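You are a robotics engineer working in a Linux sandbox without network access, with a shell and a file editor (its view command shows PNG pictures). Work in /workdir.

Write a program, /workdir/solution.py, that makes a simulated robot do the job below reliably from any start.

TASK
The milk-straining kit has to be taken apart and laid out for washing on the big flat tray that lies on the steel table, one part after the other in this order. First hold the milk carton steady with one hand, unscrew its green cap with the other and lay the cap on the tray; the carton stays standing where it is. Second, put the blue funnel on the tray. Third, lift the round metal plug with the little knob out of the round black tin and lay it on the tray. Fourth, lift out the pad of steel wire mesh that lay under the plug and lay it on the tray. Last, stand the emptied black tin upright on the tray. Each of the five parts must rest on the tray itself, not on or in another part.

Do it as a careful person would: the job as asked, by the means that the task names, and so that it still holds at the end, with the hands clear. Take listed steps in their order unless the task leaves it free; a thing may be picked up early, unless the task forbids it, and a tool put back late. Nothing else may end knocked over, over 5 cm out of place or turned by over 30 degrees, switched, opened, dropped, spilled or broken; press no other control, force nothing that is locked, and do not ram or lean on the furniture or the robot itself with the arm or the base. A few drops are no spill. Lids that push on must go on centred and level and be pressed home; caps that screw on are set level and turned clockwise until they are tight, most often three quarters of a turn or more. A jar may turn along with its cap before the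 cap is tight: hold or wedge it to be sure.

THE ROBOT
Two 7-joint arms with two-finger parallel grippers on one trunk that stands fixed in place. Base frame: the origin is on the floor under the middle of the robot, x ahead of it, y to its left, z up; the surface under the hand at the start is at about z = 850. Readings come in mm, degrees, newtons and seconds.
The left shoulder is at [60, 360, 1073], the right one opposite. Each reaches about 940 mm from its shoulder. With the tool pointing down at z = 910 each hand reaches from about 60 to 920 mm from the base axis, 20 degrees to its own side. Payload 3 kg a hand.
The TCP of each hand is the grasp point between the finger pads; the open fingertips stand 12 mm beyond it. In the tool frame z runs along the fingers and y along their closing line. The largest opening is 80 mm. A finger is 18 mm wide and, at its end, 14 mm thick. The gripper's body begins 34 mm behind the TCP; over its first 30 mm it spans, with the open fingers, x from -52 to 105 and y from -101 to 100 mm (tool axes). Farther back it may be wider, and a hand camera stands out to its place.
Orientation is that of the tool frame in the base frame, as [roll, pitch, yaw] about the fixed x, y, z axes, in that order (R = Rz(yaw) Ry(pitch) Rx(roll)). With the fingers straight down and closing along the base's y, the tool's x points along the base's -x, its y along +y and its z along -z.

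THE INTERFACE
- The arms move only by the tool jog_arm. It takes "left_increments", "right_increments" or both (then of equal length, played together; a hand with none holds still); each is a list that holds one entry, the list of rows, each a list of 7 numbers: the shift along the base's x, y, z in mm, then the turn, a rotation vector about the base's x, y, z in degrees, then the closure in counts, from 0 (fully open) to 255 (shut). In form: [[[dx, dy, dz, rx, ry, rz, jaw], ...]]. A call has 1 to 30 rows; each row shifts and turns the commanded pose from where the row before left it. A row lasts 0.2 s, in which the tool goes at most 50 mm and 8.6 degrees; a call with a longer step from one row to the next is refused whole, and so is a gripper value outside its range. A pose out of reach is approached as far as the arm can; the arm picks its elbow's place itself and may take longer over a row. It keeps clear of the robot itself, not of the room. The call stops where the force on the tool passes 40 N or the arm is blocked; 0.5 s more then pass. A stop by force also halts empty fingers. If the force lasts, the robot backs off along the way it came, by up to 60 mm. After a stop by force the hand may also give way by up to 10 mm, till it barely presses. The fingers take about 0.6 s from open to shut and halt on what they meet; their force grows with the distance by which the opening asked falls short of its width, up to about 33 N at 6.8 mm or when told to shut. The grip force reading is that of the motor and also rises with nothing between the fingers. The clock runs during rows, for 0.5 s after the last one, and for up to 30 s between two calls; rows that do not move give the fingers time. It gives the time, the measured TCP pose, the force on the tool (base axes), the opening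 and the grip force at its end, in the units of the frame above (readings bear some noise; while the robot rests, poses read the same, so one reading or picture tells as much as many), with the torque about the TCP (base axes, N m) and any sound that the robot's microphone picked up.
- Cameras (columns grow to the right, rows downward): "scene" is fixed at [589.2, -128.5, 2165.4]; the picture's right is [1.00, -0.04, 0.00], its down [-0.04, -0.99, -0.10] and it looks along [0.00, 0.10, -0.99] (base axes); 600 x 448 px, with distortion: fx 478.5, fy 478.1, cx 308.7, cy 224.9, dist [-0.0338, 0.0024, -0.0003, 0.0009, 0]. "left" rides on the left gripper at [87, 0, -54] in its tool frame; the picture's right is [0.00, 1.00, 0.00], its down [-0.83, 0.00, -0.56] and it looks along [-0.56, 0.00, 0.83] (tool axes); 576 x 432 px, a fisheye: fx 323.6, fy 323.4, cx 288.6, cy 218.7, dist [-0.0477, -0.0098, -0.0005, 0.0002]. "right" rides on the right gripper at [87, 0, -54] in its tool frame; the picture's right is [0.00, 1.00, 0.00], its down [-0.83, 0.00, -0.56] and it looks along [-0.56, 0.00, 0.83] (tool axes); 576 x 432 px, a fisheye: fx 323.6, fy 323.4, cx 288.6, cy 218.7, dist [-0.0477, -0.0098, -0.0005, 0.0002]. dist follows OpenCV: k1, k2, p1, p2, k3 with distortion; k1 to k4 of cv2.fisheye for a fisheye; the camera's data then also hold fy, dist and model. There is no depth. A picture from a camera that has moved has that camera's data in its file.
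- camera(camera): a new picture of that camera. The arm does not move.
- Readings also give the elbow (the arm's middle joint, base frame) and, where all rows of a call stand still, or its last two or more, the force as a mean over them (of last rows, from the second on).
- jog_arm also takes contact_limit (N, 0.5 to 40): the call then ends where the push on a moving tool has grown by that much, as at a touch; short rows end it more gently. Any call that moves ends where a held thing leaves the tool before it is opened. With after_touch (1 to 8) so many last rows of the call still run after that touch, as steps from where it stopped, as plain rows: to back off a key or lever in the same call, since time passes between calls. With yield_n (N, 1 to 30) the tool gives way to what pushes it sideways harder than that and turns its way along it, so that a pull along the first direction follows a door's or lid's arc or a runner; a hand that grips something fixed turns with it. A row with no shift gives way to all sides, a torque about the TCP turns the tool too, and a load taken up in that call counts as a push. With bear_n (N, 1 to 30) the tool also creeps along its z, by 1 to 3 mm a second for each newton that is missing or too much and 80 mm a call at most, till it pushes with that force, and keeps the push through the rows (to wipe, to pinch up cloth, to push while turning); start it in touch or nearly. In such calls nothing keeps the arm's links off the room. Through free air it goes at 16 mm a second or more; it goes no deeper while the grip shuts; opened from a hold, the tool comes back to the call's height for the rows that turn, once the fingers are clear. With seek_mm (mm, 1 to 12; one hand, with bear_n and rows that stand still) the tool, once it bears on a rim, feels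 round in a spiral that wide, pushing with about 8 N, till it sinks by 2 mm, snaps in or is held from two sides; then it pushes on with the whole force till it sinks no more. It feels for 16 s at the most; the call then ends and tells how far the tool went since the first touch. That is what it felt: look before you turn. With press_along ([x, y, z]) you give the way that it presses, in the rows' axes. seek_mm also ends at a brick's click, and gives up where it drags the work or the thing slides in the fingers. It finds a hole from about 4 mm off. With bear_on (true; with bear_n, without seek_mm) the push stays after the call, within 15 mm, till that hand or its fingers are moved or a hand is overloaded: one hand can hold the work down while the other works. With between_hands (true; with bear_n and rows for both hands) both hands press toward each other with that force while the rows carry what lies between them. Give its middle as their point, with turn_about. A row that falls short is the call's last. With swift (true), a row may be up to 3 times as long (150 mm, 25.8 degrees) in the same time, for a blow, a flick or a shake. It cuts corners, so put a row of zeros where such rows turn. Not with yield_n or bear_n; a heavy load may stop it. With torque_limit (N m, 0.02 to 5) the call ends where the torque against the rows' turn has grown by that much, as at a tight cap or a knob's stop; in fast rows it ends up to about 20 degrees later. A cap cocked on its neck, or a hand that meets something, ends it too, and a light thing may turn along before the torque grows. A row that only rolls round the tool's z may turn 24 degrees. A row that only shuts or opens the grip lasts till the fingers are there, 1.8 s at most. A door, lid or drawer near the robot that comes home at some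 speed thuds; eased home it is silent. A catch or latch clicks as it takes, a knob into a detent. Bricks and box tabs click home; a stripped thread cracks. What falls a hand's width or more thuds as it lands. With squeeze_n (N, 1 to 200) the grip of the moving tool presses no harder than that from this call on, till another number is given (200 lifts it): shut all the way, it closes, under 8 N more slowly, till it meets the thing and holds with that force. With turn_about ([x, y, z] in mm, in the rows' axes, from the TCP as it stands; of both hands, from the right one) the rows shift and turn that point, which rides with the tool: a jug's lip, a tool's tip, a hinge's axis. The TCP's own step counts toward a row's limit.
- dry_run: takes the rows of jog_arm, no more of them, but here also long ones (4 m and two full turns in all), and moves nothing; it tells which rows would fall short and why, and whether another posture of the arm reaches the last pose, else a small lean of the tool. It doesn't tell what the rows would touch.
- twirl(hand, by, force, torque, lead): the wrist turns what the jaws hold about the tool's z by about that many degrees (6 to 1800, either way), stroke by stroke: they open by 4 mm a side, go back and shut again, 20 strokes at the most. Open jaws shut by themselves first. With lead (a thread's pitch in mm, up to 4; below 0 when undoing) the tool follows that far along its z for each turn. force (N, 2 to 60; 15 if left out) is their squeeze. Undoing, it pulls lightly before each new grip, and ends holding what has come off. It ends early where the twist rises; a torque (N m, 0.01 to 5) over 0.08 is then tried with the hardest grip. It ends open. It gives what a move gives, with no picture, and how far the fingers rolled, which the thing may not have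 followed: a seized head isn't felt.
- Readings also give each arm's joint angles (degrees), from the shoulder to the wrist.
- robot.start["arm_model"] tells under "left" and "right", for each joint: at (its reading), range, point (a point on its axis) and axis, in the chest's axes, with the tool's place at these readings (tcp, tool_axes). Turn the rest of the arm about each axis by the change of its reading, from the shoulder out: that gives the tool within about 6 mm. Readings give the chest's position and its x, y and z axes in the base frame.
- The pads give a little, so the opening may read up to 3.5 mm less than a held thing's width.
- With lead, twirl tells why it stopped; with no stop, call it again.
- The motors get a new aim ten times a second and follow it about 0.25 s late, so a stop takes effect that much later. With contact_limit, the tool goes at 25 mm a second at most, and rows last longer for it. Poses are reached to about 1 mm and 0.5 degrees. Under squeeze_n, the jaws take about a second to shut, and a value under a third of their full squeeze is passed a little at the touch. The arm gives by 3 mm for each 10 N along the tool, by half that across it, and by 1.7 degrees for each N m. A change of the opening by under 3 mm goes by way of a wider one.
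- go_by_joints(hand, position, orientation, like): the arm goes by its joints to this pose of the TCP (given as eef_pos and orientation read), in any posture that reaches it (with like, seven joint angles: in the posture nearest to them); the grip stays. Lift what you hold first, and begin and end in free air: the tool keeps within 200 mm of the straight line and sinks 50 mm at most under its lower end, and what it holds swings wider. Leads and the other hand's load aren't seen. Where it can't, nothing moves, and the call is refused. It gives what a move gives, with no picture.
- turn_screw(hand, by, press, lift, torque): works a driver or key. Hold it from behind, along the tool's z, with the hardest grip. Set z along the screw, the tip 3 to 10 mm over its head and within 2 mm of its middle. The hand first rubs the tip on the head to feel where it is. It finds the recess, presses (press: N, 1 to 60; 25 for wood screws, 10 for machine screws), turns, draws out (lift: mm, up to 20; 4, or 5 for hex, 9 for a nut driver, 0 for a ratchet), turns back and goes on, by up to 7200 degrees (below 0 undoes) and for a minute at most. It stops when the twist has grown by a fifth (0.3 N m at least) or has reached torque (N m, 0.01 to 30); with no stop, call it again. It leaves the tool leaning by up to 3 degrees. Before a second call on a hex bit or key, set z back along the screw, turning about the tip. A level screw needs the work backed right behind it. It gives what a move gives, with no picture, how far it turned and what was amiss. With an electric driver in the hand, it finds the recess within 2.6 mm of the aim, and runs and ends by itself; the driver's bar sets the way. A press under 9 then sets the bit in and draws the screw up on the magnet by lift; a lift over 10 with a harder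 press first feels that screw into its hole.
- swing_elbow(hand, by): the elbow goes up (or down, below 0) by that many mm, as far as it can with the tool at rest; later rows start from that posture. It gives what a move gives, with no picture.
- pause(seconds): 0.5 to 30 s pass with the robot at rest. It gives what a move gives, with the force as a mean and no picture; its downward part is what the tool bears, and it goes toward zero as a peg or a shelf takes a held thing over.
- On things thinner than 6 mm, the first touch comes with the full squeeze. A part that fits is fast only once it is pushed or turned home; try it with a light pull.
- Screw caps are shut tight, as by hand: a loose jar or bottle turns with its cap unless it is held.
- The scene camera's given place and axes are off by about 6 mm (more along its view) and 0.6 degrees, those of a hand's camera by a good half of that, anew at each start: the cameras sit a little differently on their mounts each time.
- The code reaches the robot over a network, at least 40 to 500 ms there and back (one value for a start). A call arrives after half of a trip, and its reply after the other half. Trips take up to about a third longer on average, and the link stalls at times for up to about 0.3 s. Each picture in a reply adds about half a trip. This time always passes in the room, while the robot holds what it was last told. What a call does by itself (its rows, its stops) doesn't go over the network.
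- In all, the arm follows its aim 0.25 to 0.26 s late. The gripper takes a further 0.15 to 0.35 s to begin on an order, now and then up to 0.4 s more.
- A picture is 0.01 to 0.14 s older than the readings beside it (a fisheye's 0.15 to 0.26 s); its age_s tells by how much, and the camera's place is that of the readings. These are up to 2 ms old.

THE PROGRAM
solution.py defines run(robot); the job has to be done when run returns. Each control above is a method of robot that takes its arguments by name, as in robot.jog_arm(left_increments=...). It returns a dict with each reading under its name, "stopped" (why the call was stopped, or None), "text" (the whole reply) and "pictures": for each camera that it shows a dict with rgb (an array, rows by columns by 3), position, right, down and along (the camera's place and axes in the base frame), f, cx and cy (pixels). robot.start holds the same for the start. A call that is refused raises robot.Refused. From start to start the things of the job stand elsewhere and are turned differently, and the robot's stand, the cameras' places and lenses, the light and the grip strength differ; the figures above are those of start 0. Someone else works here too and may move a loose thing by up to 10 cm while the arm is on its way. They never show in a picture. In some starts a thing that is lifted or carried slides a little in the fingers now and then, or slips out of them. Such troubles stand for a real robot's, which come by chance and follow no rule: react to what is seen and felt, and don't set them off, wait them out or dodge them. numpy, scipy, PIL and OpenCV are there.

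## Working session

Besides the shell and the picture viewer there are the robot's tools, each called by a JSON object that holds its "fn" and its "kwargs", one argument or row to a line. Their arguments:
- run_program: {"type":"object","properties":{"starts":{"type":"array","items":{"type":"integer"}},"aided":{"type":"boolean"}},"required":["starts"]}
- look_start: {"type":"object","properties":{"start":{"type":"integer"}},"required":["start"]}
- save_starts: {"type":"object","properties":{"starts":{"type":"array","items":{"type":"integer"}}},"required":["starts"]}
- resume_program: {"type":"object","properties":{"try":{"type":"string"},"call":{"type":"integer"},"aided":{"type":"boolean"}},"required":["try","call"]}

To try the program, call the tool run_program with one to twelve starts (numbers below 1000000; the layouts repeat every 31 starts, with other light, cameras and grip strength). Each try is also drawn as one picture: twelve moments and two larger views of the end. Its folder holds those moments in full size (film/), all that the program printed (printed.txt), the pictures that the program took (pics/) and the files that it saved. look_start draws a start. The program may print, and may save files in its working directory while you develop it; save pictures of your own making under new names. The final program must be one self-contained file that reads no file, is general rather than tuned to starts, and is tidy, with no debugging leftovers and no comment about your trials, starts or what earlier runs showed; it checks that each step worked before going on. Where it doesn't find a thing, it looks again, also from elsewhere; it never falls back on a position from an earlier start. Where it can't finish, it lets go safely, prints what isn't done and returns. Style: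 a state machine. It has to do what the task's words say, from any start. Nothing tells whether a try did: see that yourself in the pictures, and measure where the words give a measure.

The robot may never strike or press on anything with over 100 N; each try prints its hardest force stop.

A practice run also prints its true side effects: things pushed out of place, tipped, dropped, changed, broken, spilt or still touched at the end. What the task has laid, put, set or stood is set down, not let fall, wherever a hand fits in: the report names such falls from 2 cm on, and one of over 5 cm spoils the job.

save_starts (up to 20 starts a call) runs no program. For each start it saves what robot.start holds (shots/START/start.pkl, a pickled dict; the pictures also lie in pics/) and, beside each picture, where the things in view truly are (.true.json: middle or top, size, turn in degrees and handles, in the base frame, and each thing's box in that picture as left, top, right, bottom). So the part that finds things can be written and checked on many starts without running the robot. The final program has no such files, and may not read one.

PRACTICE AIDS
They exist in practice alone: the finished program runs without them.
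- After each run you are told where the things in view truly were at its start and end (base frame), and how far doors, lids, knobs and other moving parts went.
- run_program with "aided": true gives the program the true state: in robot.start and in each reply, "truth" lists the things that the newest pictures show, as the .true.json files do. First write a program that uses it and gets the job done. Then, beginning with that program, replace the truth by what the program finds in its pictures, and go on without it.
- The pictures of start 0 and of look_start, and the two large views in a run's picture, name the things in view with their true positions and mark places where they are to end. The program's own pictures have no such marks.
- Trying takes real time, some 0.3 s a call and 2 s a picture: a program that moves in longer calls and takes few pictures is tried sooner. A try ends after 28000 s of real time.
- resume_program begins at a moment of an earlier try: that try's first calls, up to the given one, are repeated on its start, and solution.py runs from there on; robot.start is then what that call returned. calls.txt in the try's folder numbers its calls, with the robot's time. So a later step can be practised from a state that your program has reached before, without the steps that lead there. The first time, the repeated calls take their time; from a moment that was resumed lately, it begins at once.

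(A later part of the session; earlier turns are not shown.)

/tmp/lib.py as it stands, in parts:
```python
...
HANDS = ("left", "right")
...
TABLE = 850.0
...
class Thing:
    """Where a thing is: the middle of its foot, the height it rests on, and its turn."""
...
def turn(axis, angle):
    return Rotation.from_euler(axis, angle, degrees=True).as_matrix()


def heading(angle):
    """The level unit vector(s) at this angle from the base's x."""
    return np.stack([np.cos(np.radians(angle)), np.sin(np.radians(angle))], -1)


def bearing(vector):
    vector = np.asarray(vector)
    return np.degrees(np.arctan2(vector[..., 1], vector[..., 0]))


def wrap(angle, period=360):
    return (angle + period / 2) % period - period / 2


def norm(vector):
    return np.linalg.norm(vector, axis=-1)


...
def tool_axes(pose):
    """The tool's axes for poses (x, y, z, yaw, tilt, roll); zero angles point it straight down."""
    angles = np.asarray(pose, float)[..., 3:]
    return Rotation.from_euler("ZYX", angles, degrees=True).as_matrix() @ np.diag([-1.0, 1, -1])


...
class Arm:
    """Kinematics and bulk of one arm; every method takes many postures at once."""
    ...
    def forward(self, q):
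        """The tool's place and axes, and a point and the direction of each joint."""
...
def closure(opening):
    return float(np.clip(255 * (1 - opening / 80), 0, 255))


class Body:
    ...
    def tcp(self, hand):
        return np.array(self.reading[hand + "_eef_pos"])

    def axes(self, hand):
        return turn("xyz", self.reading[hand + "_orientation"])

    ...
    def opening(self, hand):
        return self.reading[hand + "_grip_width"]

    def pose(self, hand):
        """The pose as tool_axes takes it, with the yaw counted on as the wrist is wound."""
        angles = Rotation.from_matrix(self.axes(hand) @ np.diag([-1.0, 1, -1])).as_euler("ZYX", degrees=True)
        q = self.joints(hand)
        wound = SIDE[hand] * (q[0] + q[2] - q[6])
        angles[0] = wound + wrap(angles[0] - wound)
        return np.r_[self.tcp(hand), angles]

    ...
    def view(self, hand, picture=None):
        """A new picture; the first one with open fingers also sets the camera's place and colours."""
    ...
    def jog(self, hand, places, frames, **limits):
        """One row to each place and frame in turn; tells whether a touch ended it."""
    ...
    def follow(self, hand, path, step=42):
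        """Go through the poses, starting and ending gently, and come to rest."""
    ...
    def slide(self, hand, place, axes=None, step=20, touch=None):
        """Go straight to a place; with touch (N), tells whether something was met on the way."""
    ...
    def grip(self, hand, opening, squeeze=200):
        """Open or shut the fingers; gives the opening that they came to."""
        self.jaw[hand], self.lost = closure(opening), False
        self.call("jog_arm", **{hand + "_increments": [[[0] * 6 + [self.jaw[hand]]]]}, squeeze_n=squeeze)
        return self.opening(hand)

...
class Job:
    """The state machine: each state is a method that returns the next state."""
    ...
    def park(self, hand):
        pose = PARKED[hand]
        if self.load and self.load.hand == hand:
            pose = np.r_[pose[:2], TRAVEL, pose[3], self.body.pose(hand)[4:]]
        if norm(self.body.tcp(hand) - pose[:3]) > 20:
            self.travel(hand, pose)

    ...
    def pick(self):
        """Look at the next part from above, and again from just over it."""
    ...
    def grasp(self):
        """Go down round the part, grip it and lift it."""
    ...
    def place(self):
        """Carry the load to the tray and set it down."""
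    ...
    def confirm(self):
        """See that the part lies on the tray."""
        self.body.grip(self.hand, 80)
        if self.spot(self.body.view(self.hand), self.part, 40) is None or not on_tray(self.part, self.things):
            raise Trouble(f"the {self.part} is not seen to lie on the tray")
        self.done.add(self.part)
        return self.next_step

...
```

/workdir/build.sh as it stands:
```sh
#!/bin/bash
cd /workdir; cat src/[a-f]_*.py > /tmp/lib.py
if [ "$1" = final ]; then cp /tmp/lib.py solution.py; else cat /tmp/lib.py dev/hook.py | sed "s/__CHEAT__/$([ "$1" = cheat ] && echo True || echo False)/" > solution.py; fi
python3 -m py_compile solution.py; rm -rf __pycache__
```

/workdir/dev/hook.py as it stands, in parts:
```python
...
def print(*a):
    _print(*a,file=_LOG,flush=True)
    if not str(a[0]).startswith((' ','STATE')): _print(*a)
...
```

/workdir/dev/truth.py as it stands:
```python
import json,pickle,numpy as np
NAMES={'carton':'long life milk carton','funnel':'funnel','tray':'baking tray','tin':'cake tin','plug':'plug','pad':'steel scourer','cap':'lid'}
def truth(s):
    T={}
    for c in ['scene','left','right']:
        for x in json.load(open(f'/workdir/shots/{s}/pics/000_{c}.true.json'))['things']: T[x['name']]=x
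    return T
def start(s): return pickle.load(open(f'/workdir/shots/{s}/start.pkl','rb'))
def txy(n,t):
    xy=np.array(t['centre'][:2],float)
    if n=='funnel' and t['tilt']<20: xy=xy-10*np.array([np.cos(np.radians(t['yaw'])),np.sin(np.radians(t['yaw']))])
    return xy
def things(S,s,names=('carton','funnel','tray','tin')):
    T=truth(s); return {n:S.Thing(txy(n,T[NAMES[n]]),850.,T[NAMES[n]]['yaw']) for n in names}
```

```bash
cd /workdir; cat > dev/e_pad2.py <<'P'
np.set_printoptions(precision=1,suppress=True,linewidth=170)
def run(robot):
    j=Job(robot); b=j.body; h='left'; log=open('log.txt','w'); T={}
    def tr(n):
        for t in b.reading['truth']: T[t['name']]=t
        return T[n]
    def P(*a): print(*a,file=log,flush=True)
    def pad(): return np.array(tr('steel scourer')['centre'])
    def tin(): return np.array(tr('cake tin')['centre'])[:2]
    def st(): return f"{b.opening(h):.0f}/{b.reading[h+'_grip_force']:.1f}/{pad()[2]:.0f}"+'!'*bool(b.reading['stopped'])
    for n,k in (('tin','cake tin'),('tray','baking tray'),('carton','long life milk carton')): j.things[n]=Thing(np.array(tr(k)['centre'][:2]),TABLE,tr(k)['yaw'])
    j.done={'cap','funnel'}; j.park('right'); b.view(h,robot.start['pictures'][h])
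    ch=j.choose_grasp; j.choose_grasp=lambda hands=None: ch(['left'])
    j.pick(); j.grasp(); j.place(); j.confirm(); j.pick(); robot.camera(camera=h)
    b.grip(h,80); yaw0=b.pose(h)[3]; al=[]
    def go(p,step=10,axes=None,**k):
        for _ in range(4):
            try: return b.slide(h,np.array(p,float),axes,step=step,**k)
            except Trouble: al.append(st())
    def trial(mode,op,sq,dyaw):
        yaw=yaw0+dyaw; al.clear(); level=tool_axes([0,0,0,yaw,0,0])
        p=pad()[:2]
        b.follow(h,[[*p,908,yaw,0,0]])
        if mode=='deep':
            go([*p,893],step=5); u=heading(yaw+90); go([*(tin()+33*u),893],step=5); go([*(tin()+27*u),890],step=3,axes=tool_axes([0,0,0,yaw,0,10])); go([*(tin()+27*u),876],step=3,touch=8)
        else: go([*p,884 if mode=='level' else 892],step=4,touch=4)
        z1=b.tcp(h)[2]; d=(pad()[:2]-b.tcp(h)[:2])@turn('z',yaw)[:2,:2]; out=[]
        b.grip(h,op,sq); out.append(st())
        here=b.tcp(h); out.append('|')
        for q in ([0,0,65],[60,0,75]):
            go(here+q,step=28); out.append(st())
            if pad()[2]<890: break
        ok=pad()[2]>890
        if ok: go(np.r_[tin(),935],step=28,axes=level); go(np.r_[tin(),892],step=14)
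        else: go(np.r_[tin(),940],step=28,axes=level)
        P(mode,op,sq,'OK' if ok else 'LOST',dyaw,f'z {z1:.1f}','d',d,*out,al)
        b.grip(h,80)
        return norm(pad()[:2]-tin())<50 and pad()[2]<880
    for dy in (0,25,-25):
        for a in (('level',50,2),('level',50,1.2),('level',58,3),('high',50,2),('deep',50,2),('deep',58,4)):
            if not trial(*a,dy): return
P
./build.sh; cat /tmp/lib.py dev/e_pad2.py > solution.py
```

```text
(no output)
```

{"fn": "run_program", "kwargs": {
  "starts": [2,7,9,12,14,16,18,17],
  "aided": true
}}

```text
start 2: the program ran to its end; ended at 303 s after 177 calls; force stops 0; side effects: none; picture: runs/018_start2/film.png
truly, at the start (base frame, mm): long life milk carton middle [485.0, -154.0, 951.0], turned 163.0 degrees; funnel middle [314.0, -240.0, 912.0], turned -83.0 degrees; baking tray middle [750.0, -60.0, 860.0], turned -90.0 degrees; plug middle [370.0, 200.0, 902.0], turned -90.0 degrees; steel scourer middle [370.0, 200.0, 871.0], turned -90.0 degrees; cake tin middle [370.0, 200.0, 887.0], turned -90.0 degrees; lid middle [485.0, -154.0, 1051.0], turned 163.0 degrees
truly, at the end (base frame, mm): long life milk carton middle [485.0, -154.0, 951.0], turned 163.0 degrees; funnel middle [314.0, -240.0, 912.0], turned -83.0 degrees; baking tray middle [750.0, -60.0, 860.0], turned -90.0 degrees; plug middle [655.0, 132.0, 867.0], turned -83.0 degrees; steel scourer middle [367.0, 233.0, 871.0], turned -84.0 degrees; cake tin middle [365.0, 218.0, 887.0], turned -89.0 degrees; pastry brush middle [620.0, 350.0, 855.0], turned -78.0 degrees; lid middle [485.0, -154.0, 1051.0], turned 163.0 degrees; deep steel basin middle [452.0, -540.0, 889.0], turned -90.0 degrees

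start 7: the program ran to its end; ended at 290 s after 169 calls; force stops 0; side effects: none; picture: runs/018_start7/film.png
truly, at the start (base frame, mm): long life milk carton middle [462.0, 36.0, 951.0], turned 160.0 degrees; funnel middle [362.0, -173.0, 912.0], turned 13.0 degrees; baking tray middle [916.0, -54.0, 860.0], turned 172.0 degrees; plug middle [370.0, 250.0, 902.0], turned -90.0 degrees; steel scourer middle [370.0, 250.0, 871.0], turned -90.0 degrees; cake tin middle [370.0, 250.0, 887.0], turned -90.0 degrees; lid middle [462.0, 36.0, 1051.0], turned 160.0 degrees; pastry brush middle [620.0, 400.0, 855.0], turned -78.0 degrees; deep steel basin middle [452.0, -490.0, 889.0], turned -90.0 degrees
truly, at the end (base frame, mm): long life milk carton middle [462.0, 36.0, 951.0], turned 160.0 degrees; funnel middle [362.0, -173.0, 912.0], turned 13.0 degrees; baking tray middle [916.0, -54.0, 860.0], turned 172.0 degrees; plug middle [741.0, 65.0, 867.0], turned -93.0 degrees; steel scourer middle [360.0, 266.0, 871.0], turned -74.0 degrees; cake tin middle [361.0, 269.0, 887.0], turned -91.0 degrees; pastry brush middle [620.0, 400.0, 855.0], turned -78.0 degrees; lid middle [462.0, 36.0, 1051.0], turned 160.0 degrees; deep steel basin middle [452.0, -490.0, 889.0], turned -90.0 degrees

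start 9: the program ran to its end; ended at 64 s after 34 calls; force stops 0; side effects: none; picture: runs/018_start9/film.png
truly, at the start (base frame, mm): long life milk carton middle [377.0, 9.0, 951.0], turned 146.0 degrees; funnel middle [379.0, -221.0, 912.0], turned 18.0 degrees; baking tray middle [832.0, -128.0, 860.0], turned 11.0 degrees; plug middle [370.0, 200.0, 902.0], turned -90.0 degrees; steel scourer middle [370.0, 200.0, 871.0], turned -90.0 degrees; cake tin middle [370.0, 200.0, 887.0], turned -90.0 degrees; lid middle [377.0, 9.0, 1051.0], turned 146.0 degrees; pastry brush middle [620.0, 350.0, 855.0], turned -78.0 degrees
truly, at the end (base frame, mm): long life milk carton middle [377.0, 9.0, 951.0], turned 146.0 degrees; funnel middle [379.0, -221.0, 912.0], turned 18.0 degrees; baking tray middle [832.0, -128.0, 860.0], turned 12.0 degrees; plug middle [627.0, -72.0, 867.0], turned -84.0 degrees; steel scourer middle [428.0, 184.0, 871.0], turned -64.0 degrees; cake tin middle [370.0, 200.0, 887.0], turned -90.0 degrees; lid middle [377.0, 9.0, 1051.0], turned 146.0 degrees; pastry brush middle [620.0, 350.0, 855.0], turned -78.0 degrees; deep steel basin middle [452.0, -540.0, 889.0], turned -90.0 degrees

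start 12: the program ran to its end; ended at 288 s after 171 calls; force stops 0; side effects: none; picture: runs/018_start12/film.png
truly, at the start (base frame, mm): long life milk carton middle [532.0, 97.0, 951.0], turned -82.0 degrees; funnel middle [311.0, -266.0, 912.0], turned -16.0 degrees; baking tray middle [912.0, -59.0, 860.0], turned 98.0 degrees; plug middle [370.0, 250.0, 902.0], turned -90.0 degrees; steel scourer middle [370.0, 250.0, 871.0], turned -90.0 degrees; cake tin middle [370.0, 250.0, 887.0], turned -90.0 degrees; lid middle [532.0, 97.0, 1051.0], turned -82.0 degrees; pastry brush middle [620.0, 400.0, 855.0], turned -78.0 degrees; deep steel basin middle [452.0, -490.0, 889.0], turned -90.0 degrees
truly, at the end (base frame, mm): long life milk carton middle [532.0, 97.0, 951.0], turned -82.0 degrees; funnel middle [311.0, -266.0, 912.0], turned -16.0 degrees; baking tray middle [912.0, -59.0, 860.0], turned 98.0 degrees; plug middle [774.0, 131.0, 867.0], turned -83.0 degrees; steel scourer middle [397.0, 286.0, 871.0], turned -116.0 degrees; cake tin middle [362.0, 261.0, 887.0], turned -87.0 degrees; lid middle [532.0, 97.0, 1051.0], turned -82.0 degrees; pastry brush middle [620.0, 400.0, 855.0], turned -78.0 degrees; deep steel basin middle [452.0, -490.0, 889.0], turned -90.0 degrees

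start 14: the program ran to its end; ended at 308 s after 170 calls; force stops 1, the hardest at 40 N; side effects: none; picture: runs/018_start14/film.png
truly, at the start (base frame, mm): long life milk carton middle [523.0, 14.0, 951.0], turned 158.0 degrees; funnel middle [462.0, -213.0, 912.0], turned 63.0 degrees; baking tray middle [800.0, -60.0, 860.0], turned -90.0 degrees; plug middle [420.0, 200.0, 902.0], turned -90.0 degrees; steel scourer middle [420.0, 200.0, 871.0], turned -90.0 degrees; cake tin middle [420.0, 200.0, 887.0], turned -90.0 degrees; lid middle [523.0, 14.0, 1051.0], turned 158.0 degrees; pastry brush middle [670.0, 350.0, 855.0], turned -78.0 degrees
truly, at the end (base frame, mm): long life milk carton middle [523.0, 14.0, 951.0], turned 158.0 degrees; funnel middle [462.0, -213.0, 912.0], turned 63.0 degrees; baking tray middle [800.0, -60.0, 860.0], turned -90.0 degrees; plug middle [717.0, 132.0, 867.0], turned -85.0 degrees; steel scourer middle [420.0, 230.0, 871.0], turned -100.0 degrees; cake tin middle [431.0, 213.0, 887.0], turned -90.0 degrees; lid middle [523.0, 14.0, 1051.0], turned 158.0 degrees; pastry brush middle [670.0, 350.0, 855.0], turned -78.0 degrees; deep steel basin middle [502.0, -539.0, 889.0], turned -90.0 degrees

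start 16: the program ran to its end; ended at 195 s after 91 calls; force stops 0; side effects: none; picture: runs/018_start16/film.png
truly, at the start (base frame, mm): long life milk carton middle [371.0, -72.0, 951.0], turned 156.0 degrees; funnel middle [497.0, -225.0, 912.0], turned 96.0 degrees; baking tray middle [838.0, -128.0, 860.0], turned 92.0 degrees; plug middle [370.0, 250.0, 902.0], turned -90.0 degrees; steel scourer middle [370.0, 250.0, 871.0], turned -90.0 degrees; cake tin middle [370.0, 250.0, 887.0], turned -90.0 degrees; lid middle [371.0, -72.0, 1051.0], turned 156.0 degrees; pastry brush middle [620.0, 400.0, 855.0], turned -78.0 degrees; deep steel basin middle [452.0, -490.0, 889.0], turned -90.0 degrees
truly, at the end (base frame, mm): long life milk carton middle [371.0, -72.0, 951.0], turned 156.0 degrees; funnel middle [497.0, -225.0, 912.0], turned 96.0 degrees; baking tray middle [838.0, -128.0, 860.0], turned 92.0 degrees; plug middle [738.0, 62.0, 867.0], turned -92.0 degrees; steel scourer middle [429.0, 255.0, 871.0], turned -90.0 degrees; cake tin middle [375.0, 252.0, 887.0], turned -89.0 degrees; pastry brush middle [620.0, 400.0, 855.0], turned -78.0 degrees; lid middle [371.0, -72.0, 1051.0], turned 156.0 degrees; deep steel basin middle [452.0, -490.0, 889.0], turned -90.0 degrees

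start 18: the program ran to its end; ended at 291 s after 171 calls; force stops 0; side effects: none; picture: runs/018_start18/film.png
truly, at the start (base frame, mm): long life milk carton middle [478.0, -136.0, 951.0], turned 135.0 degrees; funnel middle [434.0, -289.0, 912.0], turned 174.0 degrees; baking tray middle [854.0, -34.0, 860.0], turned 2.0 degrees; plug middle [420.0, 200.0, 902.0], turned -90.0 degrees; steel scourer middle [420.0, 200.0, 871.0], turned -90.0 degrees; cake tin middle [420.0, 200.0, 887.0], turned -90.0 degrees; lid middle [478.0, -136.0, 1051.0], turned 135.0 degrees; pastry brush middle [670.0, 350.0, 855.0], turned -78.0 degrees
truly, at the end (base frame, mm): long life milk carton middle [478.0, -136.0, 951.0], turned 135.0 degrees; funnel middle [434.0, -289.0, 912.0], turned 174.0 degrees; baking tray middle [854.0, -34.0, 860.0], turned 2.0 degrees; plug middle [659.0, 56.0, 867.0], turned -93.0 degrees; steel scourer middle [431.0, 221.0, 871.0], turned -96.0 degrees; cake tin middle [438.0, 223.0, 887.0], turned -92.0 degrees; pastry brush middle [670.0, 350.0, 855.0], turned -78.0 degrees; lid middle [478.0, -136.0, 1051.0], turned 135.0 degrees; deep steel basin middle [502.0, -540.0, 889.0], turned -90.0 degrees

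start 17: the program ran to its end; ended at 286 s after 172 calls; force stops 1, the hardest at 40 N; side effects: none; picture: runs/018_start17/film.png
truly, at the start (base frame, mm): long life milk carton middle [451.0, 65.0, 951.0], turned 125.0 degrees; funnel middle [278.0, -207.0, 912.0], turned -95.0 degrees; baking tray middle [872.0, 0.0, 860.0], turned -173.0 degrees; plug middle [370.0, 250.0, 902.0], turned -90.0 degrees; steel scourer middle [370.0, 250.0, 871.0], turned -90.0 degrees; cake tin middle [370.0, 250.0, 887.0], turned -90.0 degrees; lid middle [451.0, 65.0, 1051.0], turned 125.0 degrees; pastry brush middle [620.0, 400.0, 855.0], turned -78.0 degrees
truly, at the end (base frame, mm): long life milk carton middle [451.0, 65.0, 951.0], turned 125.0 degrees; funnel middle [278.0, -207.0, 912.0], turned -95.0 degrees; baking tray middle [872.0, 0.0, 860.0], turned -173.0 degrees; plug middle [669.0, 71.0, 867.0], turned -64.0 degrees; steel scourer middle [411.0, 277.0, 871.0], turned -74.0 degrees; cake tin middle [364.0, 263.0, 887.0], turned -89.0 degrees; lid middle [451.0, 65.0, 1051.0], turned 125.0 degrees; pastry brush middle [620.0, 400.0, 855.0], turned -78.0 degrees; deep steel basin middle [452.0, -490.0, 889.0], turned -90.0 degrees
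```

```bash
cd /workdir; cat runs/018*/log.txt | awk '{print $1,$2,$3,$4}' | sort | uniq -c; cut -c1-150 runs/018_start16/log.txt
```

```text
     17 deep 50 2 LOST
      2 deep 50 2 OK
     14 deep 58 4 LOST
      5 deep 58 4 OK
     14 high 50 2 LOST
      5 high 50 2 OK
     15 level 50 1.2 LOST
      5 level 50 1.2 OK
     19 level 50 2 LOST
      2 level 50 2 OK
     15 level 58 3 LOST
      4 level 58 3 OK
level 50 2 LOST 0 z 884.2 d [-0.7  0.3] 66/4.7/872! | 50/0.1/871 []
level 50 1.2 LOST 0 z 884.5 d [-0.3  0.9] 69/0.3/872 | 48/0.0/871 ['60/1.0/871!']
level 58 3 OK 0 z 886.4 d [-1.6 -1. ] 66/1.2/872 | 64/0.6/936 64/0.9/946 []
high 50 2 LOST 0 z 891.6 d [-0.3  0.8] 61/1.4/872 | 50/0.0/871 ['59/0.0/871!']
deep 50 2 OK 0 z 877.7 d [-0.4 -1.5] 65/4.6/872 | 65/7.0/935 63/1.2/948 []
deep 58 4 OK 0 z 877.2 d [ 1.9 -0.8] 64/3.0/872 | 62/1.6/938 62/2.2/947 []
level 50 2 OK 25 z 886.6 d [-0.1 -0.5] 64/1.1/871 | 64/1.6/937 64/2.0/948 ['62/0.0/871!']
level 50 1.2 LOST 25 z 907.5 d [ 8.8 -5.5] 48/0.0/871 | 53/1.5/871 []
```

```bash
cd /workdir; cut -c1-130 runs/018_start{2,14,18}/log.txt
```

```text
level 50 2 LOST 0 z 885.1 d [-0.6 -0.6] 67/11.0/872 | 50/0.1/871 ['61/6.2/873!', '51/0.1/871!']
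level 50 1.2 OK 0 z 885.1 d [-0.8 -0.5] 65/3.3/872 | 64/1.6/937 64/1.7/945 []
level 58 3 LOST 0 z 884.5 d [ 0.1 -0.3] 68/2.2/872 | 58/0.0/871 ['58/0.2/871!']
high 50 2 OK 0 z 891.5 d [ 0.1 -0.6] 60/1.1/871 | 59/1.6/938 59/1.0/944 []
deep 50 2 OK 0 z 877.2 d [-1.  -0.6] 66/8.9/871 | 64/1.0/935 64/1.1/945 []
deep 58 4 LOST 0 z 877.8 d [-0.3 -1.5] 66/8.4/872 | 58/0.0/871 ['63/0.0/871!']
level 50 2 LOST 25 z 890.8 d [0.7 0.8] 64/1.5/872 | 49/0.1/871 ['62/0.2/871!']
level 50 1.2 OK 25 z 890.8 d [-0.5  0.2] 61/9.1/872 | 55/0.9/929 55/1.0/939 ['57/6.4/872!']
level 58 3 LOST 25 z 885.6 d [ 0.5 -0.6] 67/1.9/872 | 58/0.1/871 ['59/0.2/871!']
high 50 2 LOST 25 z 892.4 d [-0.1 -0.4] 60/0.5/871! | 50/0.0/871 ['58/0.1/871!']
deep 50 2 LOST 25 z 877.0 d [0.4 0.9] 67/0.9/872 | 51/0.0/871 ['57/0.1/871!']
deep 58 4 OK 25 z 877.1 d [1.6 0.1] 64/2.7/872 | 62/1.0/936 62/1.2/947 []
level 50 2 OK -25 z 884.3 d [-0.2 -0.1] 66/3.0/872 | 58/1.9/924 58/1.5/937 ['60/8.4/876!']
level 50 1.2 LOST -25 z 884.8 d [-0.5 -0.8] 70/1.6/872 | 48/0.2/871 ['63/0.1/871!']
level 58 3 LOST -25 z 890.2 d [ 0.4 -0.8] 65/2.3/872 | 57/0.0/871 ['57/0.0/871!']
high 50 2 LOST -25 z 893.0 d [ 0.2 -0.4] 62/1.4/872 | 50/0.0/871 ['52/0.1/871!']
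deep 50 2 LOST -25 z 877.4 d [-1.7  0.3] 68/0.8/872 | 49/0.0/871 ['63/0.0/871!']
deep 58 4 LOST -25 z 877.1 d [-1.8 -0.3] 63/2.0/872 | 59/0.1/871 ['61/0.0/871!']
level 50 2 LOST 0 z 883.6 d [-0.7  0.2] 69/4.8/872 | 50/0.2/871 ['57/0.0/871!']
level 50 1.2 LOST 0 z 885.6 d [-0.9  0.4] 65/4.6/872 | 49/0.0/871 ['59/0.1/871!']
level 58 3 LOST 0 z 886.3 d [0.8 1.4] 63/4.7/872 | 60/0.0/871 ['60/0.1/871!']
high 50 2 OK 0 z 892.1 d [ 0.3 -1.3] 62/9.2/872 | 58/1.5/935 58/1.4/945 []
deep 50 2 LOST 0 z 877.6 d [ 4.8 -1.4] 67/0.5/872 | 50/0.1/871 ['57/1.3/871!']
deep 58 4 LOST 0 z 876.9 d [-2.   0.2] 66/7.0/872 | 62/0.1/871 ['59/0.0/871!']
level 50 2 LOST 25 z 887.4 d [0.4 0.1] 66/2.2/872 | 47/0.0/871 ['57/0.1/871!']
level 50 1.2 LOST 25 z 886.5 d [0.5 0.6] 63/7.0/872 | 50/0.1/871 ['60/0.0/871!']
level 58 3 LOST 25 z 886.1 d [-0.2  0.3] 66/1.9/872 | 57/0.0/871 ['63/0.0/871!']
high 50 2 LOST 25 z 891.6 d [-0.6  1.4] 62/1.1/872 | 50/0.2/871 ['57/0.1/871!']
deep 50 2 LOST 25 z 876.6 d [-1.7 -0.9] 66/0.9/871 | 50/0.0/871 ['59/0.1/871!']
deep 58 4 LOST 25 z 877.6 d [-0.9  2.2] 63/0.0/871 | 58/0.0/871 ['59/0.1/871!']
level 50 2 LOST -25 z 890.5 d [ 0.3 -0.1] 63/4.0/872 | 50/0.1/871 ['54/0.1/871!']
level 50 1.2 LOST -25 z 890.2 d [-1.3 -0.8] 64/1.4/872 | 48/0.1/871 ['62/0.2/871!']
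level 58 3 LOST -25 z 890.4 d [0.5 0.2] 64/1.3/872 | 61/0.2/871 ['61/0.1/871!']
high 50 2 LOST -25 z 892.1 d [ 0.2 -0.2] 62/1.6/872 | 49/0.0/871 ['49/0.0/871!']
deep 50 2 LOST -25 z 877.3 d [-12.7  -0.5] 66/0.9/872 | 50/0.2/871 ['57/0.0/871!']
deep 58 4 LOST -25 z 877.5 d [-11.3   5. ] 66/10.1/871 | 58/0.1/871 ['80/0.0/871!', '59/0.0/871!']
level 50 2 LOST 0 z 884.6 d [-0.1 -0.1] 68/0.9/872 | 50/0.2/871 ['61/0.0/871!']
level 50 1.2 LOST 0 z 890.7 d [-0.4  0.2] 65/1.8/872 | 51/0.1/871 ['57/0.0/871!']
level 58 3 LOST 0 z 890.7 d [-0.5  0.3] 62/0.5/871 | 58/0.0/871 ['59/0.1/871!']
high 50 2 LOST 0 z 892.5 d [-0.3 -0.7] 62/0.8/872 | 49/0.1/871 ['55/0.0/871!']
deep 50 2 LOST 0 z 877.3 d [28.7 -7.1] 53/2.6/872 | 49/0.1/871 ['51/0.0/871!']
deep 58 4 LOST 0 z 877.3 d [28.9  3.5] 58/0.1/871 | 58/0.0/871 []
level 50 2 LOST 25 z 890.6 d [0.6 0.2] 64/1.6/872 | 50/0.1/871 ['55/0.2/871!']
level 50 1.2 LOST 25 z 890.9 d [-0.2  0.7] 64/0.3/871 | 49/0.1/871 ['61/0.0/871!']
level 58 3 OK 25 z 891.2 d [ 0.7 -0.2] 60/1.2/872 | 60/1.0/937 60/2.1/946 []
high 50 2 LOST 25 z 892.9 d [-0.5  0.2] 61/1.9/872 | 50/0.1/871 ['56/0.1/871!']
deep 50 2 LOST 25 z 877.2 d [-0.1 -0.3] 63/11.6/871 | 50/0.0/871 ['57/0.1/871!']
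deep 58 4 LOST 25 z 877.0 d [ 0.8 -1.6] 68/5.9/872 | 60/0.0/871 ['59/0.1/871!']
level 50 2 LOST -25 z 890.3 d [-0.6 -0.6] 61/0.4/871 | 50/0.0/871 ['53/0.2/871!']
level 50 1.2 LOST -25 z 890.7 d [-0.4 -0. ] 65/0.6/872 | 49/0.1/871 ['58/0.0/871!']
level 58 3 OK -25 z 890.5 d [-1.2 -0.3] 62/2.7/872 | 61/1.7/938 61/0.9/946 []
high 50 2 OK -25 z 891.3 d [ 0.2 -0.6] 64/1.0/872 | 62/1.0/937 62/1.0/947 []
deep 50 2 LOST -25 z 876.9 d [-2.2 -0.8] 66/1.1/871 | 48/0.0/871 ['56/0.1/871!']
deep 58 4 OK -25 z 878.0 d [-4.9 -1.4] 63/4.3/872 | 62/1.4/936 61/2.1/947 []
```

```bash
cd /workdir; cut -c1-130 runs/018_start17/log.txt | head -12; for d in runs/014_start* runs/011_start*; do echo -n "$d "; python3 - $d <<'P'
import sys,re
L=open(sys.argv[1]+'/log.txt').read().split('\n'); st=None; out={}
for l in L:
    if l.startswith('STATE'): st=tuple(l.split()[1:3])
    m=re.match(r'\s+\d+ t=\S+ (\w+) (\w) \[(.*?)\] F \[(.*?)\] w (\S+) (\S+) q \[(.*?)\]',l)
    if m and st[0]=='grasp' and m[1]=='jog1': out.setdefault(st[1],[]).append(f'{m[2]}{m[5]}/{m[6]}')
print({k:v[:4] for k,v in out.items()})
P
done | cut -c1-210
```

```text
level 50 2 LOST 0 z 884.6 d [ 1.4 -0.1] 68/1.6/872 | 51/0.1/871 ['63/0.0/871!']
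level 50 1.2 LOST 0 z 887.7 d [-0.3  1.8] 67/0.7/871 | 52/0.0/871 ['65/0.7/871!']
level 58 3 LOST 0 z 888.3 d [ 0.8 -0.8] 64/1.6/872 | 56/0.1/871 ['57/0.1/871!']
high 50 2 LOST 0 z 891.1 d [ 1.1 -0.1] 62/1.3/872 | 49/0.1/871 ['60/0.0/871!']
deep 50 2 LOST 0 z 877.5 d [ 2.  -1.4] 65/5.9/872 | 50/0.0/871 ['56/0.0/871!']
deep 58 4 LOST 0 z 877.6 d [-2.5 -0.7] 67/5.2/872 | 57/0.0/871 ['57/0.0/871!']
level 50 2 LOST 25 z 891.4 d [-0.5 -0.8] 59/0.0/871 | 51/0.0/871 ['80/0.1/871!', '50/0.1/871!']
level 50 1.2 LOST 25 z 890.3 d [-0.6 -1.4] 62/3.8/873 | 51/0.0/871 ['59/0.8/871!']
level 58 3 LOST 25 z 890.6 d [-1.4  0. ] 59/10.9/872 | 60/0.1/871 ['61/0.1/871!']
high 50 2 OK 25 z 892.9 d [-0.5  0.9] 59/1.2/872 | 58/0.6/936 58/0.7/947 []
deep 50 2 LOST 25 z 877.7 d [-1.2 -0.2] 68/0.8/872 | 51/0.0/871 ['66/1.6/871!']
deep 58 4 LOST 25 z 877.7 d [-0.3 -4. ] 67/1.3/872 | 59/0.1/871 ['60/0.1/871!']
runs/014_start12 {'funnel': ['l16.4/25.1'], 'plug': ['r19.9/28.1'], 'pad': ['r52.3/23.2', 'r55.5/7.3', 'r54.4/34.2', 'r56.1/10.7'], 'tin': ['r3.8/43.3']}
runs/014_start13 {'funnel': ['r16.1/24.1'], 'plug': ['l19.6/31.6'], 'pad': ['l58.0/6.4'], 'tin': ['l3.9/31.8']}
runs/014_start14 {'funnel': ['r16.7/23.7'], 'plug': ['l19.8/32.8'], 'pad': ['l56.6/11.8', 'l56.2/9.9', 'l56.1/9.0', 'l69.9/0.0'], 'tin': ['l2.8/33.6']}
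runs/014_start15 {'funnel': ['r16.9/20.7'], 'plug': ['l19.8/29.0'], 'pad': ['l58.0/6.3'], 'tin': ['r2.9/28.7']}
runs/014_start16 {'funnel': ['r16.5/24.8'], 'plug': ['l20.6/28.1'], 'pad': ['r62.5/16.9', 'r69.8/0.1', 'r55.0/23.5', 'r71.0/0.0']}
runs/014_start17 {'funnel': ['l16.6/21.8'], 'plug': ['l19.8/31.1'], 'pad': ['r57.9/5.6']}
runs/014_start18 {'funnel': ['r16.6/22.2'], 'plug': ['l20.0/29.2'], 'pad': ['l54.7/6.1', 'l57.3/3.3', 'l58.8/0.9', 'l68.7/2.7'], 'tin': ['r4.2/28.9']}
runs/014_start19 {'funnel': ['r16.5/20.5'], 'plug': ['r20.0/30.0'], 'pad': ['r58.0/7.1'], 'tin': ['r3.8/34.4']}
runs/014_start2 {'funnel': ['l16.6/21.7'], 'plug': ['l19.7/30.8'], 'pad': ['r58.2/6.2', 'r57.8/6.1'], 'tin': ['l2.8/30.7']}
runs/014_start3 {'funnel': ['l16.7/21.5'], 'plug': ['l20.2/29.5'], 'pad': ['l58.7/8.0'], 'tin': ['r3.8/29.0']}
runs/014_start7 {'funnel': ['r16.3/21.5'], 'plug': ['l20.4/30.6'], 'pad': ['l58.5/7.4', 'l58.4/7.2'], 'tin': ['r3.1/29.6']}
runs/014_start9 {'funnel': ['l16.2/22.7'], 'plug': ['r19.8/26.4'], 'pad': ['r56.8/16.5', 'r56.2/3.3'], 'tin': ['r3.0/39.3']}
runs/011_start1 {'funnel': ['l16.4/21.0'], 'plug': ['r19.9/27.1'], 'pad': ['r79.6/0.1'], 'tin': ['r4.4/37.1']}
runs/011_start10 {'funnel': ['l16.3/26.6'], 'plug': ['l19.6/27.2'], 'pad': ['r80.0/0.1'], 'tin': ['l2.9/26.8']}
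runs/011_start11 {'funnel': ['r16.4/20.5'], 'plug': ['l19.8/29.9'], 'pad': ['r80.0/0.1'], 'tin': ['l3.1/34.2']}
runs/011_start12 {'funnel': ['l16.6/25.9'], 'plug': ['r20.1/28.5'], 'pad': ['r79.6/0.1', 'r79.8/0.0']}
runs/011_start2 {'funnel': ['l16.6/21.3'], 'plug': ['l19.8/31.4'], 'pad': ['l80.0/0.2']}
runs/011_start3 {'funnel': ['l16.6/20.6'], 'plug': ['l20.2/28.9'], 'pad': ['l79.5/0.0', 'l79.8/0.1']}
runs/011_start4 {'funnel': ['l16.3/22.8'], 'plug': ['l19.6/31.2']}
runs/011_start5 {'funnel': ['r16.4/23.5'], 'plug': ['r19.5/32.0'], 'pad': ['r80.1/0.1'], 'tin': ['r3.1/31.3']}
runs/011_start6 {'funnel': ['r16.6/21.8'], 'plug': ['l19.9/27.9'], 'pad': ['l80.1/0.0', 'l80.1/0.1', 'l79.8/0.1'], 'tin': ['l2.8/36.0']}
runs/011_start7 {}
runs/011_start8 {'funnel': ['r16.1/21.2'], 'plug': ['l19.8/27.3'], 'pad': ['l79.5/0.1', 'l80.2/0.1', 'l79.5/0.0', 'l79.6/0.1'], 'tin': ['r3.8/34.9']}
runs/011_start9 {}
```

```bash
cd /workdir; cat > dev/padyaw.py <<'P'
import sys,re; sys.path[:0]=['/tmp','/workdir/dev']
from lib import *
import truth as T
for d in sys.argv[1:]:
    s=int(d.split('start')[1]); st0=T.start(s%31); arms={h[0]:Arm(st0,h) for h in HANDS}
    st=None; out=[]; py=-90
    for l in open(d+'/log.txt'):
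        if l.startswith('STATE'): st=tuple(l.split()[1:3]); first=True
        m=re.match(r'\s+TRUTH moved pad .* yaw (\S+)',l)
        if m: py=float(m[1])
        m=re.match(r'\s+\d+ t=\S+ (\w+) (\w) \[(.*?)\] F \[(.*?)\] w (\S+) (\S+) q \[(.*?)\]',l)
        if m and st==('grasp','pad') and m[1]=='jog1' and float(m[5])<78:
            q=np.array(m[7].split(),float); ax=arms[m[2]].forward(q)[1][0]
            out.append(f'{m[2]} close {bearing(ax[:2,1])%180:.0f} rel {(bearing(ax[:2,1])-py)%180:.0f} {m[5]}/{m[6]}')
    print(s,out)
P
python3 dev/padyaw.py runs/014_start*; tail -5 runs/013_start8/calls.txt; grep -B2 -A6 -m1 "STATE grasp pad" runs/011_start8/log.txt | cut -c1-150
```

```text
12 ['r close 93 rel 3 52.3/23.2', 'r close 168 rel 78 55.5/7.3', 'r close 32 rel 134 54.4/34.2', 'r close 48 rel 151 56.1/10.7', 'r close 47 rel 149 57.1/5.7']
13 ['l close 88 rel 178 58.0/6.4']
14 ['l close 52 rel 142 56.6/11.8', 'l close 52 rel 142 56.2/9.9', 'l close 113 rel 23 56.1/9.0', 'l close 126 rel 36 69.9/0.0', 'l close 157 rel 59 57.7/7.0', 'l close 157 rel 59 70.6/0.1', 'l close 157 rel 61 56.4/3.3']
15 ['l close 102 rel 12 58.0/6.3']
16 ['r close 94 rel 4 62.5/16.9', 'r close 109 rel 19 69.8/0.1', 'r close 108 rel 28 55.0/23.5', 'r close 169 rel 89 71.0/0.0', 'r close 2 rel 102 63.0/18.6', 'r close 3 rel 103 59.7/2.2', 'r close 3 rel 97 55.8/8.0', 'r close 2 rel 96 61.1/14.0']
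17 ['r close 93 rel 3 57.9/5.6']
18 ['l close 52 rel 142 54.7/6.1', 'l close 52 rel 142 57.3/3.3', 'l close 52 rel 142 58.8/0.9', 'l close 52 rel 142 68.7/2.7', 'l close 128 rel 38 57.6/6.5']
19 ['r close 121 rel 31 58.0/7.1']
2 ['r close 106 rel 16 58.2/6.2', 'r close 106 rel 16 57.8/6.1']
3 ['l close 100 rel 10 58.7/8.0']
7 ['l close 55 rel 145 58.5/7.4', 'l close 56 rel 146 58.4/7.2']
9 ['r close 121 rel 31 56.8/16.5', 'r close 151 rel 61 56.2/3.3']
288 520.9 s jog_arm
289 522.9 s jog_arm
290 524.0 s jog_arm
291 525.3 s jog_arm
292 527.1 s jog_arm
  79 t=203.7 jog10 l [420.2 201.2 964. ] F [ 0.7 -0.4 -0.3] w 79.9 0.0 q [ 18 -17   6 154   2  43 -47]  
       fit pad 0.87 seen 1.00 z 854 err [ 0.2 -0.5]
STATE grasp pad cpu 8
  81 t=206.2 jog5 l [420.8 201.2 953.9] F [-0.2 -1.1  0.6] w 79.9 0.0 q [ 18 -16   6 155   3  41 -47]  
  82 t=210.3 jog17 l [420.8 201.5 890.8] F [ 0.   0.1 -0.4] w 79.9 0.1 q [ 17  -6   7 157   1  28 -46]  
  83 t=213.7 jog4 l [420.8 201.6 890.4] F [ 0.2  0.1 -1.1] w 62.2 0.1 q [ 17  -6   7 157   1  28 -46]  
   TRUTH moved pad [421.0, 201.0, 871.0] -> [412.0, 197.0, 871.0] yaw -88.0 tilt 0
  84 t=215.3 jog8 l [411.5 197.6 890.8] F [-0.2  0.4 -0.4] w 59.3 11.7 q [ 18  -7   7 158   2  28 -46] stopped in row 4 (left hand): the force on the 
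  85 t=216.8 jog7 l [410.8 197.4 890.8] F [-0.7 -0.6  2.8] w 54.6 5.0 q [ 18  -7   7 159   2  28 -46] stopped in row 3 (left hand): the force on the t
```

```bash
cd /workdir; python3 - <<'P'
s=open('dev/e_pad2.py').read()
a=s.index('    def trial(')
s=s[:a]+'''    def lift(rows):
        z0=b.tcp(h)[2]; zs=z0+np.cumsum(rows); n=0
        for _ in range(12):
            rest=[z for z in zs if z>b.tcp(h)[2]+0.3]
            if not rest: break
            try: b.jog(h,[np.r_[b.tcp(h)[:2],z] for z in rest],[b.axes(h)]*len(rest)); break
            except Trouble: n+=1
        return f'{st()} n{n}'
    def trial(mode,op,sq,how,dyaw):
        yaw=yaw0+dyaw; al.clear(); p=pad()[:2]; off=norm(p-tin())
        if off>25: yaw=yaw0+wrap(bearing(p-tin())-yaw0,180)
        level=tool_axes([0,0,0,yaw,0,0]); u=heading(yaw+90); out=[]
        if mode=='hole': p=p+24*u; b.jaw[h]=closure(38)
        if mode=='pinch': b.jaw[h]=closure(44)
        b.follow(h,[[*p,908,yaw,0,0]])
        if mode=='deep':
            go([*p,893],step=5); go([*(tin()+33*u),893],step=5); go([*(tin()+27*u),890],step=3,axes=tool_axes([0,0,0,yaw,0,10])); go([*(tin()+27*u),876],step=3,touch=8)
        elif mode=='hole': go([*p,897],step=4,axes=tool_axes([0,0,0,yaw,0,10])); go([*p,878],step=3,touch=8)
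        else: go([*p,884],step=4,touch=4 if mode=='level' else 10)
        z1=b.tcp(h)[2]; d=(pad()[:2]-b.tcp(h)[:2])@turn('z',yaw)[:2,:2]; F=b.reading[h+'_contact_force'][2]
        b.grip(h,op,sq); out.append(st())
        here=b.tcp(h); out.append('|')
        out.append(lift([0.7]*14+[2]*5 if how=='slow' else [7,7,6]))
        if pad()[2]>876:
            if op>61: b.grip(h,59); out.append(st())
            for q in ([0,0,65],[60,0,75]):
                go(here+q,step=28); out.append(st())
                if pad()[2]<890: break
        ok=pad()[2]>890
        if ok: go(np.r_[tin(),935],step=28,axes=level); go(np.r_[tin(),892],step=14)
        else: go(np.r_[b.tcp(h)[:2],915],step=28,axes=level)
        P(mode,op,sq,how,'OK' if ok else 'LOST',f'off {off:.0f} z {z1:.1f} F {F}','d',d,*out,al)
        b.grip(h,80); 
        return norm(pad()[:2]-tin())<80 and pad()[2]<880
    for dy in (0,25,-25):
        for a in (('level',60,200,'slow'),('level',63,200,'slow'),('deep',60,200,'slow'),('hole',0,10,'fast'),('pinch',0,10,'fast'),('deep',0,200,'fast')):
            if not trial(*a,dy): return
'''
open('dev/e_pad2.py','w').write(s)
P
cat /tmp/lib.py dev/e_pad2.py > solution.py
```

```text
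(no output)
```

{"fn": "run_program", "kwargs": {
  "starts": [8,12,14,16,18],
  "aided": true
}}

```text
start 8: the program crashed; ended at 204 s after 109 calls; force stops 1, the hardest at 40 N; side effects: none; picture: runs/019_start8/film.png
truly, at the start (base frame, mm): long life milk carton middle [411.0, -18.0, 951.0], turned -88.0 degrees; funnel middle [434.0, -196.0, 912.0], turned -150.0 degrees; baking tray middle [861.0, -47.0, 860.0], turned -177.0 degrees; plug middle [420.0, 200.0, 902.0], turned -90.0 degrees; steel scourer middle [420.0, 200.0, 871.0], turned -90.0 degrees; cake tin middle [420.0, 200.0, 887.0], turned -90.0 degrees; lid middle [411.0, -18.0, 1051.0], turned -88.0 degrees; pastry brush middle [670.0, 350.0, 855.0], turned -78.0 degrees
truly, at the end (base frame, mm): long life milk carton middle [411.0, -18.0, 951.0], turned -88.0 degrees; funnel middle [434.0, -196.0, 912.0], turned -150.0 degrees; baking tray middle [861.0, -47.0, 860.0], turned -177.0 degrees; plug middle [664.0, 39.0, 867.0], turned -94.0 degrees; steel scourer middle [418.0, 218.0, 871.0], turned -103.0 degrees; cake tin middle [421.0, 205.0, 887.0], turned -90.0 degrees; lid middle [411.0, -18.0, 1051.0], turned -88.0 degrees; pastry brush middle [670.0, 350.0, 855.0], turned -78.0 degrees; deep steel basin middle [502.0, -540.0, 889.0], turned -90.0 degrees
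Traceback (most recent call last):
  File "solution.py", line 1493, in run
    if not trial(*a,dy): return
           ~~~~~^^^^^^^
  File "solution.py", line 1471, in trial
    b.follow(h,[[*p,908,yaw,0,0]])
    ~~~~~~~~^^^^^^^^^^^^^^^^^^^^^^
  File "solution.py", line 928, in follow
    self.jog(hand, poses[:, :3], tool_axes(poses))
    ~~~~~~~~^^^^^^^^^^^^^^^^^^^^^^^^^^^^^^^^^^^^^^
  File "solution.py", line 911, in jog
    raise Trouble(f"the part slipped from the {hand} hand")
<run_path>.Trouble: the part slipped from the left hand

start 12: the program ran to its end; ended at 333 s after 182 calls; force stops 5, the hardest at 40 N; side effects: none; picture: runs/019_start12/film.png
truly, at the start (base frame, mm): long life milk carton middle [532.0, 97.0, 951.0], turned -82.0 degrees; funnel middle [311.0, -266.0, 912.0], turned -16.0 degrees; baking tray middle [912.0, -59.0, 860.0], turned 98.0 degrees; plug middle [370.0, 250.0, 902.0], turned -90.0 degrees; steel scourer middle [370.0, 250.0, 871.0], turned -90.0 degrees; cake tin middle [370.0, 250.0, 887.0], turned -90.0 degrees; lid middle [532.0, 97.0, 1051.0], turned -82.0 degrees; pastry brush middle [620.0, 400.0, 855.0], turned -78.0 degrees; deep steel basin middle [452.0, -490.0, 889.0], turned -90.0 degrees
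truly, at the end (base frame, mm): long life milk carton middle [532.0, 97.0, 951.0], turned -82.0 degrees; funnel middle [311.0, -266.0, 912.0], turned -16.0 degrees; baking tray middle [912.0, -59.0, 860.0], turned 98.0 degrees; plug middle [775.0, 131.0, 867.0], turned -83.0 degrees; steel scourer middle [406.0, 285.0, 871.0], turned -176.0 degrees; cake tin middle [407.0, 261.0, 887.0], turned -91.0 degrees; pastry brush middle [620.0, 400.0, 855.0], turned -78.0 degrees; lid middle [532.0, 97.0, 1051.0], turned -82.0 degrees; deep steel basin middle [452.0, -490.0, 889.0], turned -90.0 degrees

start 14: the program ran to its end; ended at 324 s after 165 calls; force stops 6, the hardest at 40 N; side effects: none; picture: runs/019_start14/film.png
truly, at the start (base frame, mm): long life milk carton middle [523.0, 14.0, 951.0], turned 158.0 degrees; funnel middle [462.0, -213.0, 912.0], turned 63.0 degrees; baking tray middle [800.0, -60.0, 860.0], turned -90.0 degrees; plug middle [420.0, 200.0, 902.0], turned -90.0 degrees; steel scourer middle [420.0, 200.0, 871.0], turned -90.0 degrees; cake tin middle [420.0, 200.0, 887.0], turned -90.0 degrees; lid middle [523.0, 14.0, 1051.0], turned 158.0 degrees; pastry brush middle [670.0, 350.0, 855.0], turned -78.0 degrees
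truly, at the end (base frame, mm): long life milk carton middle [523.0, 14.0, 951.0], turned 158.0 degrees; funnel middle [462.0, -213.0, 912.0], turned 63.0 degrees; baking tray middle [800.0, -60.0, 860.0], turned -90.0 degrees; plug middle [717.0, 132.0, 867.0], turned -85.0 degrees; steel scourer middle [410.0, 255.0, 871.0], turned -86.0 degrees; cake tin middle [415.0, 203.0, 887.0], turned -88.0 degrees; lid middle [523.0, 14.0, 1051.0], turned 158.0 degrees; pastry brush middle [670.0, 350.0, 855.0], turned -78.0 degrees; deep steel basin middle [502.0, -539.0, 889.0], turned -90.0 degrees

start 16: the program crashed; ended at 246 s after 110 calls; force stops 2, the hardest at 40 N; side effects: none; picture: runs/019_start16/film.png
truly, at the start (base frame, mm): long life milk carton middle [371.0, -72.0, 951.0], turned 156.0 degrees; funnel middle [497.0, -225.0, 912.0], turned 96.0 degrees; baking tray middle [838.0, -128.0, 860.0], turned 92.0 degrees; plug middle [370.0, 250.0, 902.0], turned -90.0 degrees; steel scourer middle [370.0, 250.0, 871.0], turned -90.0 degrees; cake tin middle [370.0, 250.0, 887.0], turned -90.0 degrees; lid middle [371.0, -72.0, 1051.0], turned 156.0 degrees; pastry brush middle [620.0, 400.0, 855.0], turned -78.0 degrees; deep steel basin middle [452.0, -490.0, 889.0], turned -90.0 degrees
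truly, at the end (base frame, mm): long life milk carton middle [371.0, -72.0, 951.0], turned 156.0 degrees; funnel middle [497.0, -225.0, 912.0], turned 96.0 degrees; baking tray middle [838.0, -128.0, 860.0], turned 92.0 degrees; plug middle [737.0, 61.0, 867.0], turned -91.0 degrees; steel scourer middle [344.0, 281.0, 871.0], turned -142.0 degrees; cake tin middle [367.0, 257.0, 887.0], turned -90.0 degrees; pastry brush middle [620.0, 400.0, 855.0], turned -78.0 degrees; lid middle [371.0, -72.0, 1051.0], turned 156.0 degrees; deep steel basin middle [452.0, -490.0, 889.0], turned -90.0 degrees
Traceback (most recent call last):
  File "solution.py", line 1493, in run
    if not trial(*a,dy): return
           ~~~~~^^^^^^^
  File "solution.py", line 1471, in trial
    b.follow(h,[[*p,908,yaw,0,0]])
    ~~~~~~~~^^^^^^^^^^^^^^^^^^^^^^
  File "solution.py", line 928, in follow
    self.jog(hand, poses[:, :3], tool_axes(poses))
    ~~~~~~~~^^^^^^^^^^^^^^^^^^^^^^^^^^^^^^^^^^^^^^
  File "solution.py", line 911, in jog
    raise Trouble(f"the part slipped from the {hand} hand")
<run_path>.Trouble: the part slipped from the left hand

start 18: the program ran to its end; ended at 317 s after 182 calls; force stops 3, the hardest at 40 N; side effects: none; picture: runs/019_start18/film.png
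truly, at the start (base frame, mm): long life milk carton middle [478.0, -136.0, 951.0], turned 135.0 degrees; funnel middle [434.0, -289.0, 912.0], turned 174.0 degrees; baking tray middle [854.0, -34.0, 860.0], turned 2.0 degrees; plug middle [420.0, 200.0, 902.0], turned -90.0 degrees; steel scourer middle [420.0, 200.0, 871.0], turned -90.0 degrees; cake tin middle [420.0, 200.0, 887.0], turned -90.0 degrees; lid middle [478.0, -136.0, 1051.0], turned 135.0 degrees; pastry brush middle [670.0, 350.0, 855.0], turned -78.0 degrees
truly, at the end (base frame, mm): long life milk carton middle [478.0, -136.0, 951.0], turned 135.0 degrees; funnel middle [434.0, -289.0, 912.0], turned 174.0 degrees; baking tray middle [854.0, -34.0, 860.0], turned 2.0 degrees; plug middle [660.0, 55.0, 867.0], turned -93.0 degrees; steel scourer middle [423.0, 237.0, 871.0], turned 15.0 degrees; cake tin middle [423.0, 209.0, 887.0], turned -90.0 degrees; pastry brush middle [670.0, 350.0, 855.0], turned -78.0 degrees; lid middle [478.0, -136.0, 1051.0], turned 135.0 degrees; deep steel basin middle [502.0, -540.0, 889.0], turned -90.0 degrees
```

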